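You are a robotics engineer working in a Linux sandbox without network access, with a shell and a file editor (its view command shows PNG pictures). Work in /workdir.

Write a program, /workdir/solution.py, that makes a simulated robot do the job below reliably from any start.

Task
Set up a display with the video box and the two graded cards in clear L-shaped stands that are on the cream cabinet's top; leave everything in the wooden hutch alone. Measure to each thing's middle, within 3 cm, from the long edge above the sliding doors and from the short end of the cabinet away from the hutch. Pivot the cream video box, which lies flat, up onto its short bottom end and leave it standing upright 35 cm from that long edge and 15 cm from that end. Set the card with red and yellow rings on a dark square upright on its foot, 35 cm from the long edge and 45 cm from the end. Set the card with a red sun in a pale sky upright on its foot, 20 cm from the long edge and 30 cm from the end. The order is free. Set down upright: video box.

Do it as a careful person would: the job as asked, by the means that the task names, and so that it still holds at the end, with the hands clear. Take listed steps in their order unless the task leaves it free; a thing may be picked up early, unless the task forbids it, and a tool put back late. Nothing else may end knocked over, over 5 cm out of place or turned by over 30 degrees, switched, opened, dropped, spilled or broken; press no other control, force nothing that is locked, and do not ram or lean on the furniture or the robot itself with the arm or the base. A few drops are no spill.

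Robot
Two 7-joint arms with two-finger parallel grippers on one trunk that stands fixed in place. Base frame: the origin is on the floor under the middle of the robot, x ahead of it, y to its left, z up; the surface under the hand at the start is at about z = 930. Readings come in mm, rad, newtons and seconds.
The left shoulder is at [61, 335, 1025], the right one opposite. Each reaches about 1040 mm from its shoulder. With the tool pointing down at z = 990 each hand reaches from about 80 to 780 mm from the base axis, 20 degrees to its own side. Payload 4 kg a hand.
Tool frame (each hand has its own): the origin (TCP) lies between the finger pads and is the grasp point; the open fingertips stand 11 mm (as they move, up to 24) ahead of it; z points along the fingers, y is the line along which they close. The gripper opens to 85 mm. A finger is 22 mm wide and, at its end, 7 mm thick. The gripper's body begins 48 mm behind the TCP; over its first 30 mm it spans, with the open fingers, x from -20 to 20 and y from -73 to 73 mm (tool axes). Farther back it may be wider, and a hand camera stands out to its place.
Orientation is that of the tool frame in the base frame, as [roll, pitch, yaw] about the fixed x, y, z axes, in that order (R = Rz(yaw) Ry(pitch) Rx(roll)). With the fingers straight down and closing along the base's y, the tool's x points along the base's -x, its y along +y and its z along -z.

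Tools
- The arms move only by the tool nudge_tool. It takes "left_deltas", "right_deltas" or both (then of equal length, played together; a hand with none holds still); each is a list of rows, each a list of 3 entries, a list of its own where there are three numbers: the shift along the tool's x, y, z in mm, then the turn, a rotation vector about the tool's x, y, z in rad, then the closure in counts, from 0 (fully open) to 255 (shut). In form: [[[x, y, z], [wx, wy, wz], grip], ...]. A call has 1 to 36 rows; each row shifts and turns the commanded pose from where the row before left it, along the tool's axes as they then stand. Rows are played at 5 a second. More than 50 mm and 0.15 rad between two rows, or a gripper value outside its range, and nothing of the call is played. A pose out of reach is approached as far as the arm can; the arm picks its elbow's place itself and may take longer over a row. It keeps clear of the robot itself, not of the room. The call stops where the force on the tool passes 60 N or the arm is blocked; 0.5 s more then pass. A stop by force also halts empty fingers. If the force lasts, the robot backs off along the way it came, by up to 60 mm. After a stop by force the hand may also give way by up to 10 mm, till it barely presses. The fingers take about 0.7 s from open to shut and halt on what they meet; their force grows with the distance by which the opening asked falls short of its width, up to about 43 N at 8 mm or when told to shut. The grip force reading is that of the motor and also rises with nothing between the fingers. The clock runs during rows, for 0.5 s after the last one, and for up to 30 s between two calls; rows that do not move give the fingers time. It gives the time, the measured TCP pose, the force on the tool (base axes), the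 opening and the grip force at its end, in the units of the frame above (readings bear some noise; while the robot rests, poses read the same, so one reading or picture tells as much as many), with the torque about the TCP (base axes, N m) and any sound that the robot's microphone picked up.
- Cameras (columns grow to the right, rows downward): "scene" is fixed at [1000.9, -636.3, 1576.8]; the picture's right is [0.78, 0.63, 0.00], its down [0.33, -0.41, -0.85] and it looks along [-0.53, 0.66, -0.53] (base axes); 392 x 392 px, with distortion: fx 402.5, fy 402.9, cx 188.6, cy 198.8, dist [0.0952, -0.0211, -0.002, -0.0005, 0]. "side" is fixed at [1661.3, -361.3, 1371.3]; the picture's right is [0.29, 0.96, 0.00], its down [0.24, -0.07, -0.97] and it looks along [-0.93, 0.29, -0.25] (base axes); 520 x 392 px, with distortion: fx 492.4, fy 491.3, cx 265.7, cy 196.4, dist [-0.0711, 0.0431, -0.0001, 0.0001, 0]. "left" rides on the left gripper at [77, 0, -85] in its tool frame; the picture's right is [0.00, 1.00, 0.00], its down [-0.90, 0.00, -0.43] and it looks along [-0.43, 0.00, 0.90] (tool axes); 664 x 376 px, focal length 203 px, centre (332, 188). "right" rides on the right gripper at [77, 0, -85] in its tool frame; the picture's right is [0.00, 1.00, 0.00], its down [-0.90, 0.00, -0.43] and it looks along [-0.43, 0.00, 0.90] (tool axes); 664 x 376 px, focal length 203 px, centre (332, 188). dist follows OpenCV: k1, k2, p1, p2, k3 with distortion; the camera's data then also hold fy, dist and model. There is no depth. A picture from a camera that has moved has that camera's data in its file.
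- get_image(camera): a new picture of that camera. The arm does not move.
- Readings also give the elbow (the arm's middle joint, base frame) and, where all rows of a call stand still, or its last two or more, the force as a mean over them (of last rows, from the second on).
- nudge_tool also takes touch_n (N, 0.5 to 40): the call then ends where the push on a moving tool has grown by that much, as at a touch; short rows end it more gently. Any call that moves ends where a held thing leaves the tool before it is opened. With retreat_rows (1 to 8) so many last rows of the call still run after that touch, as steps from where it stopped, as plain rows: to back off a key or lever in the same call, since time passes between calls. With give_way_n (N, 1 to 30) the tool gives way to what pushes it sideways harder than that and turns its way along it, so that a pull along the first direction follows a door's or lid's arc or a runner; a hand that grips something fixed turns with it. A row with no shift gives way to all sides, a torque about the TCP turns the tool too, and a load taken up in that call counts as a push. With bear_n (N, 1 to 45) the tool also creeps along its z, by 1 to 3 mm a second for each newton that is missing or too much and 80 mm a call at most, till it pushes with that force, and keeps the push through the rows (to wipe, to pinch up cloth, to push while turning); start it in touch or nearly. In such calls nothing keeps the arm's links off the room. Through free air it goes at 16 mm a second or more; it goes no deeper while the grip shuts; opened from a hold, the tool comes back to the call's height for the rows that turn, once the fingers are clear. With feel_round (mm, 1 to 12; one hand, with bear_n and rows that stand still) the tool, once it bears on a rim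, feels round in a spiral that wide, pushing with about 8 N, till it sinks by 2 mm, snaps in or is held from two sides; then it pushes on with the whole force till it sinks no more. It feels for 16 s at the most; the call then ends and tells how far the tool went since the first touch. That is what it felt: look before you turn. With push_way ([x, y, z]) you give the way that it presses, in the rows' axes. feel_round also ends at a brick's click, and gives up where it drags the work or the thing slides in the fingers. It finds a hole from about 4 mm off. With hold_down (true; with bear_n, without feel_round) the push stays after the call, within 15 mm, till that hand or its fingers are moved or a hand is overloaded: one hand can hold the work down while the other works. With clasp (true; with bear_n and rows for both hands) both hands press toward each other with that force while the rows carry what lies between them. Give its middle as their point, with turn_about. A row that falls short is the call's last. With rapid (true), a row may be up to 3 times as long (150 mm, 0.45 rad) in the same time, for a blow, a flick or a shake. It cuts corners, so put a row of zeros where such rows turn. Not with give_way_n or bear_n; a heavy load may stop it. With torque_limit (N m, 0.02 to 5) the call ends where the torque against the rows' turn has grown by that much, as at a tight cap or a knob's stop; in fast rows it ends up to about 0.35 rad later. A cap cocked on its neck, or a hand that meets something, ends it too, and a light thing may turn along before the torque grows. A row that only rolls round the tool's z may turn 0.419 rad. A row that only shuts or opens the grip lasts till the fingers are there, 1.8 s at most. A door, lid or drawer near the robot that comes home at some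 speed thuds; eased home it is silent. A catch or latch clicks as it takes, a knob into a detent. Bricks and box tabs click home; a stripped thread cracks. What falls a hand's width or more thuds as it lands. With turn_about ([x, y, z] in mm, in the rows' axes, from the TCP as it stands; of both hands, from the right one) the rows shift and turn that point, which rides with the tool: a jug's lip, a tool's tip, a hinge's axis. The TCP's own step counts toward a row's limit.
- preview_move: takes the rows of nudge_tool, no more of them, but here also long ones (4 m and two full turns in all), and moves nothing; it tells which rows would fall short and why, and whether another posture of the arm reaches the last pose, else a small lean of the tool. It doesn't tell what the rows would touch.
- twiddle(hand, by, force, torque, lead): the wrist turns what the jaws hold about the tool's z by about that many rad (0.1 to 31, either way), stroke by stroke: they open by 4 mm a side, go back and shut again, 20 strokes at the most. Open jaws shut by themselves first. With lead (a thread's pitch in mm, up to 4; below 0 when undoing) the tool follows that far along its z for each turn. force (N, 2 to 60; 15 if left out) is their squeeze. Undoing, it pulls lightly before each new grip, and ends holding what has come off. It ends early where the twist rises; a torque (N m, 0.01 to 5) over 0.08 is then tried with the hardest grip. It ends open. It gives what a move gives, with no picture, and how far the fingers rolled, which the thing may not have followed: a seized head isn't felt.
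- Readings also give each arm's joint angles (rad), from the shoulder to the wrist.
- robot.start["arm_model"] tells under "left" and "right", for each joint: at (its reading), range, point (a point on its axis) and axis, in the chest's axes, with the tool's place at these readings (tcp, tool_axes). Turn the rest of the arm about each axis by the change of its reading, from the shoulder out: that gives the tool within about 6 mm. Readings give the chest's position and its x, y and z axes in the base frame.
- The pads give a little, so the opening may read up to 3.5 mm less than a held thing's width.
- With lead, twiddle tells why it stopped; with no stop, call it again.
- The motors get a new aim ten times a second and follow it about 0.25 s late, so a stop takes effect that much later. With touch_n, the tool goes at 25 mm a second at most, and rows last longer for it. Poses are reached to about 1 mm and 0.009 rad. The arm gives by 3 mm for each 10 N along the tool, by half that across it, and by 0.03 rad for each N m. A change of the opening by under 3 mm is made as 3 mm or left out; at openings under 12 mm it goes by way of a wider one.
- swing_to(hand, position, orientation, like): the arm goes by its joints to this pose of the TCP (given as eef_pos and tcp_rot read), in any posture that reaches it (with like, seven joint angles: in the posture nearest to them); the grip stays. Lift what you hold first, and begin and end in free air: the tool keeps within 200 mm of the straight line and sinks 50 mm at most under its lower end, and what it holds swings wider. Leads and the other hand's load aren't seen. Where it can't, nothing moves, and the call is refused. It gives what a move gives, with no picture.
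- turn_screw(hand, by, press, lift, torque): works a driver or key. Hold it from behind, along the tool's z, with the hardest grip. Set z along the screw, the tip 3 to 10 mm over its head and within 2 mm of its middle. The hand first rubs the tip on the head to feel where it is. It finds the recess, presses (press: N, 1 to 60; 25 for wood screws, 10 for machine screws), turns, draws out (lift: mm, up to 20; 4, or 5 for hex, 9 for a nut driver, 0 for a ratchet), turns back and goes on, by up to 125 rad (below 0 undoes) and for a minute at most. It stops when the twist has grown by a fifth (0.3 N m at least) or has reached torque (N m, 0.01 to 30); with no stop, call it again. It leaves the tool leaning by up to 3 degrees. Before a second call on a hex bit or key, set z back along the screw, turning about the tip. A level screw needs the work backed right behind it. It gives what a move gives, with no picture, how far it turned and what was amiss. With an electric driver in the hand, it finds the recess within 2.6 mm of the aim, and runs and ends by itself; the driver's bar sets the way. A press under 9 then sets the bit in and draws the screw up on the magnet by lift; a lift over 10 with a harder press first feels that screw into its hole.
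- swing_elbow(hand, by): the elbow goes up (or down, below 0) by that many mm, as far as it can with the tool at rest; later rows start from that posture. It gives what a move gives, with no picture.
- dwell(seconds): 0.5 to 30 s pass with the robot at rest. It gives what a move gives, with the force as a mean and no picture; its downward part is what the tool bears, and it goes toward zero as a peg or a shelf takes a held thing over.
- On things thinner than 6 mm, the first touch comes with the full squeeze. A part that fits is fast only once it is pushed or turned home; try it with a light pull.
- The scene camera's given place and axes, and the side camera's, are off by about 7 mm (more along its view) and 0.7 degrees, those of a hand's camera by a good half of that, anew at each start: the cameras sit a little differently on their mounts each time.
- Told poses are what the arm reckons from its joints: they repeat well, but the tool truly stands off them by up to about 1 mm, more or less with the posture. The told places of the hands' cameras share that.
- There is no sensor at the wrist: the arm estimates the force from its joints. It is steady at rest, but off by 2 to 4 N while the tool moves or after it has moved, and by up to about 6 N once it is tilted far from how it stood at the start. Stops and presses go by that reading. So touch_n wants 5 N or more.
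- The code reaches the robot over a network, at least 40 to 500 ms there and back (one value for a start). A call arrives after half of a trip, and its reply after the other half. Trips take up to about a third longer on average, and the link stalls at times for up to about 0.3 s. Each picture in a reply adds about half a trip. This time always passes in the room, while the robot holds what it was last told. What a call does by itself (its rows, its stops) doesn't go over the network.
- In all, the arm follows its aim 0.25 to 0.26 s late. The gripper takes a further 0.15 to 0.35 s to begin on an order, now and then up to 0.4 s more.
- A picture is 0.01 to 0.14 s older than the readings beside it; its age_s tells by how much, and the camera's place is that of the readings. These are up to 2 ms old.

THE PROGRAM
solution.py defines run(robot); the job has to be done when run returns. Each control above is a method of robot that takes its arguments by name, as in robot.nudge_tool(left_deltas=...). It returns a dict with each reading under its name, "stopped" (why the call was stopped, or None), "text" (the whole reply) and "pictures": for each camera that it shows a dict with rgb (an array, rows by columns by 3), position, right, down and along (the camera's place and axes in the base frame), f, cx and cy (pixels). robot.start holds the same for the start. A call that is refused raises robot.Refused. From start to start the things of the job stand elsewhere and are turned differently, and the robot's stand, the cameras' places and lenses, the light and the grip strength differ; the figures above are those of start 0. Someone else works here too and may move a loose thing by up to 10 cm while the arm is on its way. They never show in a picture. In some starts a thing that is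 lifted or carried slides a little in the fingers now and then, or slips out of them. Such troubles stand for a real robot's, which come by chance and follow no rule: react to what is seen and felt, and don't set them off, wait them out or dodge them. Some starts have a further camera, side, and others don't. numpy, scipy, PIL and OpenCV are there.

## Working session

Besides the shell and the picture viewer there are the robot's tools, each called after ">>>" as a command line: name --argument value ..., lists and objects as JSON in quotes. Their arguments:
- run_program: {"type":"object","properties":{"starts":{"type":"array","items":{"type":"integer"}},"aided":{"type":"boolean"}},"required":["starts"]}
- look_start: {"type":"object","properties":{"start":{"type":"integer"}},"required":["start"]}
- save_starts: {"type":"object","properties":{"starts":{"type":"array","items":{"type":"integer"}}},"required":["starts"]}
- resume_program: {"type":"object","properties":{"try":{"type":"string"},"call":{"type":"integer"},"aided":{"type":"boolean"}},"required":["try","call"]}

Start 0 reads:
clock: 0.0
left_eef_pos: [440.6, 130.1, 1131.2]
left_tcp_rot: [3.141, 0.0, 3.14]
left_contact_force: [0.0, 0.0, 0.0]
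left_torque: [0.0, 0.0, 0.0]
left_grip_width: 85.3
left_finger_force: 0.0
left_joint angles: [0.127, 0.323, -0.529, 1.243, 0.162, 1.618, 2.515]
left_elbow: [190.0, 320.1, 1425.1]
right_eef_pos: [335.6, -170.1, 1216.3]
right_tcp_rot: [3.141, 0.0, 3.142]
right_contact_force: [0.0, 0.0, 0.0]
right_torque: [0.0, 0.0, 0.0]
right_grip_width: 85.3
right_finger_force: 0.1
right_joint angles: [0.513, 0.035, -0.01, 1.276, 0.0, 1.831, 2.62]
right_elbow: [76.0, -327.1, 1445.0]
chest position: [0.1, -0.0, 1024.9]
chest axes: [[1.0, 0.0, 0.0], [0.0, 1.0, 0.0], [0.0, 0.0, 1.0]]
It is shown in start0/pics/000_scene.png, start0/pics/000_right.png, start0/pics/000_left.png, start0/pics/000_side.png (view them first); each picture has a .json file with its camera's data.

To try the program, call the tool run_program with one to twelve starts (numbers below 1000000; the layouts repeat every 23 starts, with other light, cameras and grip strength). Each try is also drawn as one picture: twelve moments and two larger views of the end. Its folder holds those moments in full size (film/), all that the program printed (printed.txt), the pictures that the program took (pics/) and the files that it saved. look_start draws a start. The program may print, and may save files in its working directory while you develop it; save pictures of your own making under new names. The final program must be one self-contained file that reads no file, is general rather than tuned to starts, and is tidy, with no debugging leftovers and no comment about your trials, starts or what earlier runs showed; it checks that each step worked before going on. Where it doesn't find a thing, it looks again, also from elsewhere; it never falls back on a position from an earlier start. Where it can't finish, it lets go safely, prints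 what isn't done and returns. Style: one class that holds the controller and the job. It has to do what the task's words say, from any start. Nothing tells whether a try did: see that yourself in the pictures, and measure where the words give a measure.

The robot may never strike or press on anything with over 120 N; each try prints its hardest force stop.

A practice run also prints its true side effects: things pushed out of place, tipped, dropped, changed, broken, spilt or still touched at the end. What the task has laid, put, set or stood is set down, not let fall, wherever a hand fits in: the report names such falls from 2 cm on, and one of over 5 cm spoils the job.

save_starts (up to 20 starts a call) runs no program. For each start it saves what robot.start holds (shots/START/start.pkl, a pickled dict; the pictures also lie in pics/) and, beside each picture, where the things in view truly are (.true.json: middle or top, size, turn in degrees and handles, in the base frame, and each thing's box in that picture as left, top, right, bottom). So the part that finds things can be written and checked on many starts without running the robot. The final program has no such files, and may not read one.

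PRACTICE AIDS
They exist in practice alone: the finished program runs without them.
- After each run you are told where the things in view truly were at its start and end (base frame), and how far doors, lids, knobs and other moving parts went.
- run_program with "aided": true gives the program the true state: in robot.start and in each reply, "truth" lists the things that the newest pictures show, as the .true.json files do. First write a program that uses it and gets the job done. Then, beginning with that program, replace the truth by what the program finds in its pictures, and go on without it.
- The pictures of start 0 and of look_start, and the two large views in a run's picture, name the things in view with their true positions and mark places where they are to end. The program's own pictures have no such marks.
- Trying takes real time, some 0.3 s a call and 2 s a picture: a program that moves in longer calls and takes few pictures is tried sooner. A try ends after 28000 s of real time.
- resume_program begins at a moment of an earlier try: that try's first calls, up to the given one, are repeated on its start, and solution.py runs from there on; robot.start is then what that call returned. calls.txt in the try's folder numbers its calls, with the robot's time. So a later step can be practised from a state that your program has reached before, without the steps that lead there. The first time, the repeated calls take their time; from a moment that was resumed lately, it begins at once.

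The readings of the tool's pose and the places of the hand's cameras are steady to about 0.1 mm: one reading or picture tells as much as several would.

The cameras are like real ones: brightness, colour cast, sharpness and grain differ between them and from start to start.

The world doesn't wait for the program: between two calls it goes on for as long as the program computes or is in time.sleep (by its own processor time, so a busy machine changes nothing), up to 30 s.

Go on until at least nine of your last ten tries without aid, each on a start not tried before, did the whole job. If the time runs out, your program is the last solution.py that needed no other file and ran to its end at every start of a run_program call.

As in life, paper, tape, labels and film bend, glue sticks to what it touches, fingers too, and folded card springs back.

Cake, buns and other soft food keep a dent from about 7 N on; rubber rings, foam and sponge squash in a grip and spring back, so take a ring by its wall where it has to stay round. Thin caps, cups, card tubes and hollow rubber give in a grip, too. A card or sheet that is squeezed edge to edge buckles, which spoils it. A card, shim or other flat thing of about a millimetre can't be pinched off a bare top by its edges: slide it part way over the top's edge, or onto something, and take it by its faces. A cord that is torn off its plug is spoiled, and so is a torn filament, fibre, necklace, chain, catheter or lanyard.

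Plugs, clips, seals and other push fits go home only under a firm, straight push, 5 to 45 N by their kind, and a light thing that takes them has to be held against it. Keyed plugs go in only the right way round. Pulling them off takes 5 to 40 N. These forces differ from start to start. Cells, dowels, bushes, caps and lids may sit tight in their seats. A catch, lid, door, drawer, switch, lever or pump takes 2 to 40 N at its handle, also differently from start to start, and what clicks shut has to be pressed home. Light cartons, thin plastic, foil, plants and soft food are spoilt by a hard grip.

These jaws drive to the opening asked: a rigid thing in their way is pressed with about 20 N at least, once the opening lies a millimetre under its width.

```bash
cd /workdir; ls -laR . | head -50; cat start0/pics/*.json; nproc; python3 -c "import cv2, numpy, scipy; print(cv2.__version__, numpy.__version__, scipy.__version__)"
```

```text
.:
total 16
drwxr-xr-x  4 agent agent 4096 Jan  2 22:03 .
drwxr-xr-x 22 root  root  4096 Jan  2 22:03 ..
drwxr-xr-x  2 agent agent 4096 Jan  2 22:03 pics
drwxr-xr-x  3 agent agent 4096 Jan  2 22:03 start0

./pics:
total 8
drwxr-xr-x 2 agent agent 4096 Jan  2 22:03 .
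drwxr-xr-x 4 agent agent 4096 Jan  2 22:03 ..

./start0:
total 12
drwxr-xr-x 3 agent agent 4096 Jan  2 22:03 .
drwxr-xr-x 4 agent agent 4096 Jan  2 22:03 ..
drwxr-xr-x 2 agent agent 4096 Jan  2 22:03 pics

./start0/pics:
total 1196
drwxr-xr-x 2 agent agent   4096 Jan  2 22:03 .
drwxr-xr-x 3 agent agent   4096 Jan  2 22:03 ..
-rw-r--r-- 1 agent agent    190 Jan  1  1970 000_left.json
-rw-r--r-- 1 agent agent 293646 Jan  1  1970 000_left.png
-rw-r--r-- 1 agent agent    193 Jan  1  1970 000_right.json
-rw-r--r-- 1 agent agent 304148 Jan  1  1970 000_right.png
-rw-r--r-- 1 agent agent    275 Jan  1  1970 000_scene.json
-rw-r--r-- 1 agent agent 238185 Jan  1  1970 000_scene.png
-rw-r--r-- 1 agent agent    276 Jan  1  1970 000_side.json
-rw-r--r-- 1 agent agent 352302 Jan  1  1970 000_side.png
{"position": [363.1, 129.9, 1215.6], "right": [0.0, 1.0, 0.0015], "down": [0.9025, -0.0007, 0.4306], "along": [0.4306, 0.0013, -0.9025], "f": 203.1, "cx": 332.0, "cy": 188.0, "age_s": 0.028}{"position": [258.1, -169.1, 1300.8], "right": [-0.0011, 1.0, 0.001], "down": [0.9031, 0.0005, 0.4294], "along": [0.4294, 0.0014, -0.9031], "f": 203.1, "cx": 332.0, "cy": 188.0, "age_s": 0.041}{"position": [1000.9, -636.3, 1576.8], "right": [0.7782, 0.628, 0.0], "down": [0.3307, -0.4099, -0.8501], "along": [-0.5338, 0.6616, -0.5267], "f": 402.5, "cx": 188.6, "cy": 198.8, "fy": 402.9, "dist": [0.0952, -0.0211, -0.002, -0.0005, 0], "model": "radial", "age_s": 0.074}{"position": [1661.3, -361.3, 1371.3], "right": [0.2945, 0.9557, 0.0], "down": [0.2378, -0.0733, -0.9685], "along": [-0.9256, 0.2852, -0.2488], "f": 492.4, "cx": 265.7, "cy": 196.4, "fy": 491.3, "dist": [-0.0711, 0.0431, -0.0001, 0.0001, 0], "model": "radial", "age_s": 0.053}2
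4.12.0 2.3.5 1.16.1
```

View /workdir/start0/pics/000_scene.png

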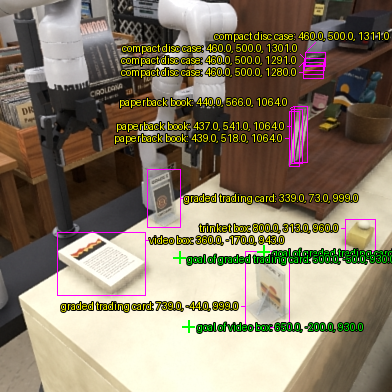

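View /workdir/start0/pics/000_side.png

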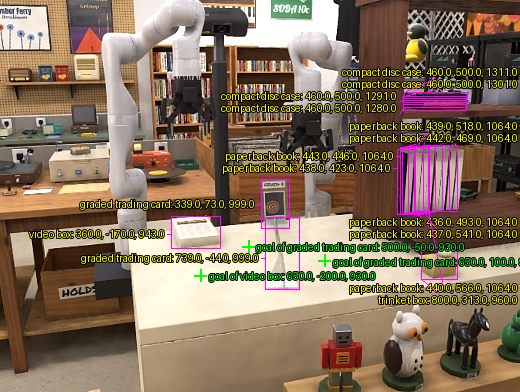

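View /workdir/start0/pics/000_left.png

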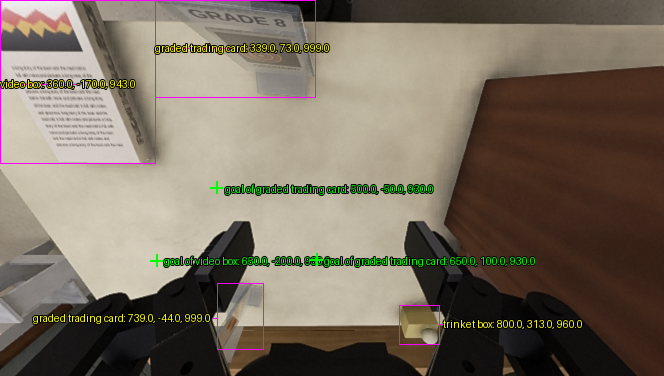

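View /workdir/start0/pics/000_right.png

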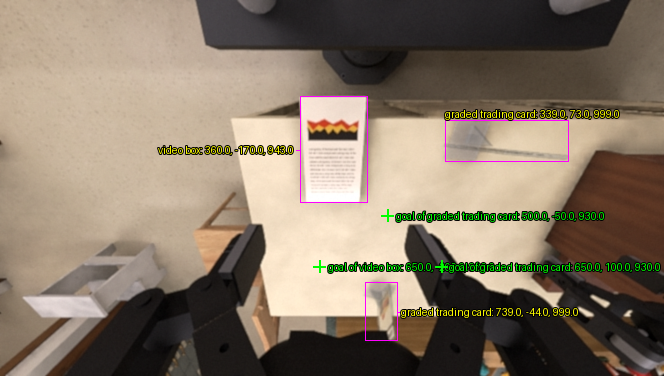

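>>> save_starts --starts '[0,1,2,3,4,5,6,7,8,9,10,11,12,13,14,15,16,17,18,19]'

```text
shots/0: start.pkl, pics/000_scene.true.json, pics/000_right.true.json, pics/000_left.true.json, pics/000_side.true.json
shots/1: start.pkl, pics/000_scene.true.json, pics/000_right.true.json, pics/000_left.true.json, pics/000_side.true.json
shots/2: start.pkl, pics/000_scene.true.json, pics/000_right.true.json, pics/000_left.true.json, pics/000_side.true.json
shots/3: start.pkl, pics/000_scene.true.json, pics/000_right.true.json, pics/000_left.true.json, pics/000_side.true.json
shots/4: start.pkl, pics/000_scene.true.json, pics/000_right.true.json, pics/000_left.true.json, pics/000_side.true.json
shots/5: start.pkl, pics/000_scene.true.json, pics/000_right.true.json, pics/000_left.true.json, pics/000_side.true.json
shots/6: start.pkl, pics/000_scene.true.json, pics/000_right.true.json, pics/000_left.true.json, pics/000_side.true.json
shots/7: start.pkl, pics/000_scene.true.json, pics/000_right.true.json, pics/000_left.true.json, pics/000_side.true.json
shots/8: start.pkl, pics/000_scene.true.json, pics/000_right.true.json, pics/000_left.true.json, pics/000_side.true.json
shots/9: start.pkl, pics/000_scene.true.json, pics/000_right.true.json, pics/000_left.true.json, pics/000_side.true.json
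shots/10: start.pkl, pics/000_scene.true.json, pics/000_right.true.json, pics/000_left.true.json, pics/000_side.true.json
shots/11: start.pkl, pics/000_scene.true.json, pics/000_right.true.json, pics/000_left.true.json, pics/000_side.true.json
shots/12: start.pkl, pics/000_scene.true.json, pics/000_right.true.json, pics/000_left.true.json, pics/000_side.true.json
shots/13: start.pkl, pics/000_scene.true.json, pics/000_right.true.json, pics/000_left.true.json, pics/000_side.true.json
shots/14: start.pkl, pics/000_scene.true.json, pics/000_right.true.json, pics/000_left.true.json, pics/000_side.true.json
shots/15: start.pkl, pics/000_scene.true.json, pics/000_right.true.json, pics/000_left.true.json, pics/000_side.true.json
shots/16: start.pkl, pics/000_scene.true.json, pics/000_right.true.json, pics/000_left.true.json, pics/000_side.true.json
shots/17: start.pkl, pics/000_scene.true.json, pics/000_right.true.json, pics/000_left.true.json, pics/000_side.true.json
shots/18: start.pkl, pics/000_scene.true.json, pics/000_right.true.json, pics/000_left.true.json, pics/000_side.true.json
shots/19: start.pkl, pics/000_scene.true.json, pics/000_right.true.json, pics/000_left.true.json, pics/000_side.true.json
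```

>>> save_starts --starts '[20,21,22,23,24,25,26,27,28,29,30,31,32,33,34,35,36,37,38,39]'

```text
shots/20: start.pkl, pics/000_scene.true.json, pics/000_right.true.json, pics/000_left.true.json, pics/000_side.true.json
shots/21: start.pkl, pics/000_scene.true.json, pics/000_right.true.json, pics/000_left.true.json, pics/000_side.true.json
shots/22: start.pkl, pics/000_scene.true.json, pics/000_right.true.json, pics/000_left.true.json, pics/000_side.true.json
shots/23: start.pkl, pics/000_scene.true.json, pics/000_right.true.json, pics/000_left.true.json, pics/000_side.true.json
shots/24: start.pkl, pics/000_scene.true.json, pics/000_right.true.json, pics/000_left.true.json, pics/000_side.true.json
shots/25: start.pkl, pics/000_scene.true.json, pics/000_right.true.json, pics/000_left.true.json, pics/000_side.true.json
shots/26: start.pkl, pics/000_scene.true.json, pics/000_right.true.json, pics/000_left.true.json, pics/000_side.true.json
shots/27: start.pkl, pics/000_scene.true.json, pics/000_right.true.json, pics/000_left.true.json, pics/000_side.true.json
shots/28: start.pkl, pics/000_scene.true.json, pics/000_right.true.json, pics/000_left.true.json, pics/000_side.true.json
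shots/29: start.pkl, pics/000_scene.true.json, pics/000_right.true.json, pics/000_left.true.json, pics/000_side.true.json
shots/30: start.pkl, pics/000_scene.true.json, pics/000_right.true.json, pics/000_left.true.json, pics/000_side.true.json
shots/31: start.pkl, pics/000_scene.true.json, pics/000_right.true.json, pics/000_left.true.json, pics/000_side.true.json
shots/32: start.pkl, pics/000_scene.true.json, pics/000_right.true.json, pics/000_left.true.json, pics/000_side.true.json
shots/33: start.pkl, pics/000_scene.true.json, pics/000_right.true.json, pics/000_left.true.json, pics/000_side.true.json
shots/34: start.pkl, pics/000_scene.true.json, pics/000_right.true.json, pics/000_left.true.json, pics/000_side.true.json
shots/35: start.pkl, pics/000_scene.true.json, pics/000_right.true.json, pics/000_left.true.json, pics/000_side.true.json
shots/36: start.pkl, pics/000_scene.true.json, pics/000_right.true.json, pics/000_left.true.json, pics/000_side.true.json
shots/37: start.pkl, pics/000_scene.true.json, pics/000_right.true.json, pics/000_left.true.json, pics/000_side.true.json
shots/38: start.pkl, pics/000_scene.true.json, pics/000_right.true.json, pics/000_left.true.json, pics/000_side.true.json
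shots/39: start.pkl, pics/000_scene.true.json, pics/000_right.true.json, pics/000_left.true.json, pics/000_side.true.json
```

```bash
cd /workdir; ls shots/0 shots/0/pics; python3 -c "
import pickle,json
d=pickle.load(open('shots/0/start.pkl','rb'))
for k,v in d.items():
    if k=='pictures':
        for c,p in v.items(): print(c,{a:(b if a!='rgb' else b.shape) for a,b in p.items()})
    else: print(k,':',v)
"; cat shots/0/pics/000_scene.true.json; echo; cat shots/0/pics/000_right.true.json
```

```text
shots/0:
pics
start.pkl

shots/0/pics:
000_left.json
000_left.png
000_left.true.json
000_right.json
000_right.png
000_right.true.json
000_scene.json
000_scene.png
000_scene.true.json
000_side.json
000_side.png
000_side.true.json
stopped : None
text : clock: 0.0
left_eef_pos: [440.6, 130.1, 1131.2]
left_tcp_rot: [3.141, 0.0, 3.14]
left_contact_force: [0.0, 0.0, 0.0]
left_torque: [0.0, 0.0, 0.0]
left_grip_width: 85.3
left_finger_force: 0.0
left_joint angles: [0.127, 0.323, -0.529, 1.243, 0.162, 1.618, 2.515]
left_elbow: [190.0, 320.1, 1425.1]
right_eef_pos: [335.6, -170.1, 1216.3]
right_tcp_rot: [3.141, 0.0, 3.142]
right_contact_force: [0.0, 0.0, 0.0]
right_torque: [0.0, 0.0, 0.0]
right_grip_width: 85.3
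right_finger_force: 0.1
right_joint angles: [0.513, 0.035, -0.01, 1.276, 0.0, 1.831, 2.62]
right_elbow: [76.0, -327.1, 1445.0]
chest position: [0.1, -0.0, 1024.9]
chest axes: [[1.0, 0.0, 0.0], [0.0, 1.0, 0.0], [0.0, 0.0, 1.0]]
clock : 0.0
left_eef_pos : [440.6, 130.1, 1131.2]
left_tcp_rot : [3.141, 0.0, 3.14]
left_contact_force : [0.0, 0.0, 0.0]
left_torque : [0.0, 0.0, 0.0]
left_grip_width : 85.3
left_finger_force : 0.0
left_joint angles : [0.127, 0.323, -0.529, 1.243, 0.162, 1.618, 2.515]
left_elbow : [190.0, 320.1, 1425.1]
right_eef_pos : [335.6, -170.1, 1216.3]
right_tcp_rot : [3.141, 0.0, 3.142]
right_contact_force : [0.0, 0.0, 0.0]
right_torque : [0.0, 0.0, 0.0]
right_grip_width : 85.3
right_finger_force : 0.1
right_joint angles : [0.513, 0.035, -0.01, 1.276, 0.0, 1.831, 2.62]
right_elbow : [76.0, -327.1, 1445.0]
chest position : [0.1, -0.0, 1024.9]
chest axes : [[1.0, 0.0, 0.0], [0.0, 1.0, 0.0], [0.0, 0.0, 1.0]]
scene {'position': array([1000.9, -636.3, 1576.8]), 'right': array([0.7782, 0.628 , 0.    ]), 'down': array([ 0.3307, -0.4099, -0.8501]), 'along': array([-0.5338,  0.6616, -0.5267]), 'f': 402.5, 'cx': 188.6, 'cy': 198.8, 'fy': 402.9, 'dist': array([ 0.0952, -0.0211, -0.002 , -0.0005,  0.    ]), 'model': 'radial', 'age_s': 0.074, 'rgb': (392, 392, 3)}
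right {'position': array([ 258.1, -169.1, 1300.8]), 'right': array([-0.0011,  1.    ,  0.001 ]), 'down': array([9.031e-01, 5.000e-04, 4.294e-01]), 'along': array([ 0.4294,  0.0014, -0.9031]), 'f': 203.1, 'cx': 332.0, 'cy': 188.0, 'age_s': 0.041, 'rgb': (376, 664, 3)}
left {'position': array([ 363.1,  129.9, 1215.6]), 'right': array([0.    , 1.    , 0.0015]), 'down': array([ 9.025e-01, -7.000e-04,  4.306e-01]), 'along': array([ 0.4306,  0.0013, -0.9025]), 'f': 203.1, 'cx': 332.0, 'cy': 188.0, 'age_s': 0.028, 'rgb': (376, 664, 3)}
side {'position': array([1661.3, -361.3, 1371.3]), 'right': array([0.2945, 0.9557, 0.    ]), 'down': array([ 0.2378, -0.0733, -0.9685]), 'along': array([-0.9256,  0.2852, -0.2488]), 'f': 492.4, 'cx': 265.7, 'cy': 196.4, 'fy': 491.3, 'dist': array([-0.0711,  0.0431, -0.0001,  0.0001,  0.    ]), 'model': 'radial', 'age_s': 0.053, 'rgb': (392, 520, 3)}
arm_model : {'left': {'at': [0.12811, 0.32254, -0.52971, 1.24198, 0.16179, 1.61792, 2.51554], 'range': [[-3.05433, 3.05433], [-2.19911, 2.19911], [-3.05433, 3.05433], [0.03491, 2.53073], [-3.05433, 3.05433], [-2.04204, 2.04204], [-3.05433, 3.05433]], 'point': [[60.0, 330.0, -128.4], [60.7, 335.3, 0.0], [127.6, 333.1, 199.5], [190.0, 319.6, 400.1], [354.9, 192.3, 411.0], [440.4, 130.1, 416.0], [440.5, 130.0, 248.6]], 'axis': [[0.0, 0.0, -1.0], [0.1277, 0.9918, 0.0], [0.3143, -0.0405, 0.9485], [0.5855, 0.7947, -0.1601], [0.8088, -0.5862, 0.0475], [0.5869, 0.8097, 0.0009], [0.0009, 0.0005, -1.0]], 'slides': [False, False, False, False, False, False, False], 'tcp': [440.6, 130.1, 106.5], 'tool_axes': [[-1.0, 0.001, -0.0009], [0.001, 1.0, 0.0005], [0.0009, 0.0005, -1.0]]}, 'right': {'at': [0.51313, 0.0356, -0.00977, 1.27601, 0.0007, 1.83068, 2.61922], 'range': [[-3.05433, 3.05433], [-2.19911, 2.19911], [-3.05433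, 3.05433], [0.03491, 2.53073], [-3.05433, 3.05433], [-2.04204, 2.04204], [-3.05433, 3.05433]], 'point': [[60.0, -330.0, -128.4], [62.6, -334.7, 0.0], [72.3, -336.6, 210.2], [75.7, -327.3, 420.5], [247.0, -221.2, 473.9], [335.7, -170.0, 501.0], [335.5, -169.9, 333.6]], 'axis': [[0.0, 0.0, 1.0], [-0.4909, 0.8712, 0.0], [-0.0311, -0.0175, -0.9994], [-0.4994, 0.8664, 0.0004], [-0.8375, -0.4826, -0.2562], [-0.4992, 0.8665, -0.0004], [0.0006, 0.0007, 1.0]], 'slides': [False, False, False, False, False, False, False], 'tcp': [335.4, -170.0, 191.5], 'tool_axes': [[-1.0, -0.0004, 0.0006], [-0.0004, 1.0, -0.0007], [-0.0006, -0.0007, -1.0]]}}
{"time_s": 0.0, "things": [{"name": "video box", "centre": [360.0, -170.0, 943.0], "size": [105.0, 26.0, 190.0], "yaw": -90.0, "tilt": 90, "foot_top_z": [930.0, 956.0], "box": [57, 232, 145, 295]}, {"name": "cream cabinet top", "top": [575.0, -70.0, 930.0], "size": [500.0, 500.0], "yaw": -90.0}, {"name": "graded trading card", "centre": [339.0, 73.0, 999.0], "size": [80.0, 70.0, 137.0], "yaw": 85.0, "tilt": 0, "foot_top_z": [930.0, 1067.0], "box": [147, 169, 180, 227]}, {"name": "graded trading card", "centre": [739.0, -44.0, 999.0], "size": [80.0, 70.0, 137.0], "yaw": 163.0, "tilt": 0, "foot_top_z": [930.0, 1067.0], "box": [245, 251, 289, 327]}, {"name": "paperback book", "centre": [438.0, 423.0, 1064.0], "size": [110.0, 22.0, 178.0], "yaw": 0.0, "tilt": 0, "foot_top_z": [975.0, 1153.0]}, {"name": "paperback book", "centre": [443.0, 446.0, 1064.0], "size": [110.0, 22.0, 178.0], "yaw": 0.0, "tilt": 0, "foot_top_z": [975.0, 1153.0]}, {"name": "paperback book", "centre": [442.0, 469.0, 1064.0], "size": [110.0, 22.0, 178.0], "yaw": 0.0, "tilt": 0, "foot_top_z": [975.0, 1153.0]}, {"name": "paperback book", "centre": [436.0, 493.0, 1064.0], "size":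 [110.0, 22.0, 178.0], "yaw": 0.0, "tilt": 0, "foot_top_z": [975.0, 1153.0]}, {"name": "paperback book", "centre": [439.0, 518.0, 1064.0], "size": [110.0, 22.0, 178.0], "yaw": 0.0, "tilt": 0, "foot_top_z": [975.0, 1153.0], "box": [289, 111, 299, 166]}, {"name": "compact disc case", "centre": [460.0, 500.0, 1280.0], "size": [142.0, 10.0, 125.0], "yaw": -91.0, "tilt": 90, "foot_top_z": [1275.0, 1285.0], "box": [303, 65, 323, 78]}, {"name": "compact disc case", "centre": [460.0, 500.0, 1291.0], "size": [142.0, 10.0, 125.0], "yaw": -87.0, "tilt": 90, "foot_top_z": [1285.0, 1296.0], "box": [303, 62, 323, 74]}, {"name": "compact disc case", "centre": [460.0, 500.0, 1301.0], "size": [142.0, 10.0, 125.0], "yaw": -92.0, "tilt": 90, "foot_top_z": [1296.0, 1306.0], "box": [304, 58, 324, 70]}, {"name": "compact disc case", "centre": [460.0, 500.0, 1311.0], "size": [142.0, 10.0, 125.0], "yaw": -93.0, "tilt": 90, "foot_top_z": [1306.0, 1317.0], "box": [305, 52, 325, 66]}, {"name": "paperback book", "centre": [437.0, 541.0, 1064.0], "size": [110.0, 22.0, 178.0], "yaw": 0.0, "tilt": 0, "foot_top_z": [975.0, 1153.0], "box": [291, 109, 302, 163]}, {"name": "paperback book", "centre": [440.0, 566.0, 1064.0], "size": [110.0, 22.0, 178.0], "yaw": 0.0, "tilt": 0, "foot_top_z": [975.0, 1153.0], "box": [294, 106, 307, 162]}, {"name": "trinket box", "centre": [800.0, 313.0, 960.0], "size": [45.0, 60.0, 61.0], "yaw": 0.0, "tilt": 0, "foot_top_z": [930.0, 991.0], "box": [345, 219, 375, 251]}]}
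{"time_s": 0.0, "things": [{"name": "video box", "centre": [360.0, -170.0, 943.0], "size": [105.0, 26.0, 190.0], "yaw": -90.0, "tilt": 90, "foot_top_z": [930.0, 956.0], "box": [300, 96, 367, 202]}, {"name": "cream cabinet top", "top": [575.0, -70.0, 930.0], "size": [500.0, 500.0], "yaw": -90.0}, {"name": "graded trading card", "centre": [339.0, 73.0, 999.0], "size": [80.0, 70.0, 137.0], "yaw": 85.0, "tilt": 0, "foot_top_z": [930.0, 1067.0], "box": [445, 120, 568, 161]}, {"name": "graded trading card", "centre": [739.0, -44.0, 999.0], "size": [80.0, 70.0, 137.0], "yaw": 163.0, "tilt": 0, "foot_top_z": [930.0, 1067.0], "box": [365, 282, 397, 340]}, {"name": "paperback book", "centre": [438.0, 423.0, 1064.0], "size": [110.0, 22.0, 178.0], "yaw": 0.0, "tilt": 0, "foot_top_z": [975.0, 1153.0]}, {"name": "paperback book", "centre": [443.0, 446.0, 1064.0], "size": [110.0, 22.0, 178.0], "yaw": 0.0, "tilt": 0, "foot_top_z": [975.0, 1153.0]}, {"name": "paperback book", "centre": [442.0, 469.0, 1064.0], "size": [110.0, 22.0, 178.0], "yaw": 0.0, "tilt": 0, "foot_top_z": [975.0, 1153.0]}, {"name": "paperback book", "centre": [436.0, 493.0, 1064.0], "size": [110.0, 22.0, 178.0], "yaw": 0.0, "tilt": 0, "foot_top_z": [975.0, 1153.0]}, {"name": "paperback book", "centre": [439.0, 518.0, 1064.0], "size": [110.0, 22.0, 178.0], "yaw": 0.0, "tilt": 0, "foot_top_z": [975.0, 1153.0]}, {"name": "compact disc case", "centre": [460.0, 500.0, 1280.0], "size": [142.0, 10.0, 125.0], "yaw": -91.0, "tilt": 90, "foot_top_z": [1275.0, 1285.0]}, {"name": "compact disc case", "centre": [460.0, 500.0, 1291.0], "size": [142.0, 10.0, 125.0], "yaw": -87.0, "tilt": 90, "foot_top_z": [1285.0, 1296.0]}, {"name": "compact disc case", "centre": [460.0, 500.0, 1301.0], "size": [142.0, 10.0, 125.0], "yaw": -92.0, "tilt":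 90, "foot_top_z": [1296.0, 1306.0]}, {"name": "compact disc case", "centre": [460.0, 500.0, 1311.0], "size": [142.0, 10.0, 125.0], "yaw": -93.0, "tilt": 90, "foot_top_z": [1306.0, 1317.0]}, {"name": "paperback book", "centre": [437.0, 541.0, 1064.0], "size": [110.0, 22.0, 178.0], "yaw": 0.0, "tilt": 0, "foot_top_z": [975.0, 1153.0]}, {"name": "paperback book", "centre": [440.0, 566.0, 1064.0], "size": [110.0, 22.0, 178.0], "yaw": 0.0, "tilt": 0, "foot_top_z": [975.0, 1153.0]}, {"name": "trinket box", "centre": [800.0, 313.0, 960.0], "size": [45.0, 60.0, 61.0], "yaw": 0.0, "tilt": 0, "foot_top_z": [930.0, 991.0]}]}
```

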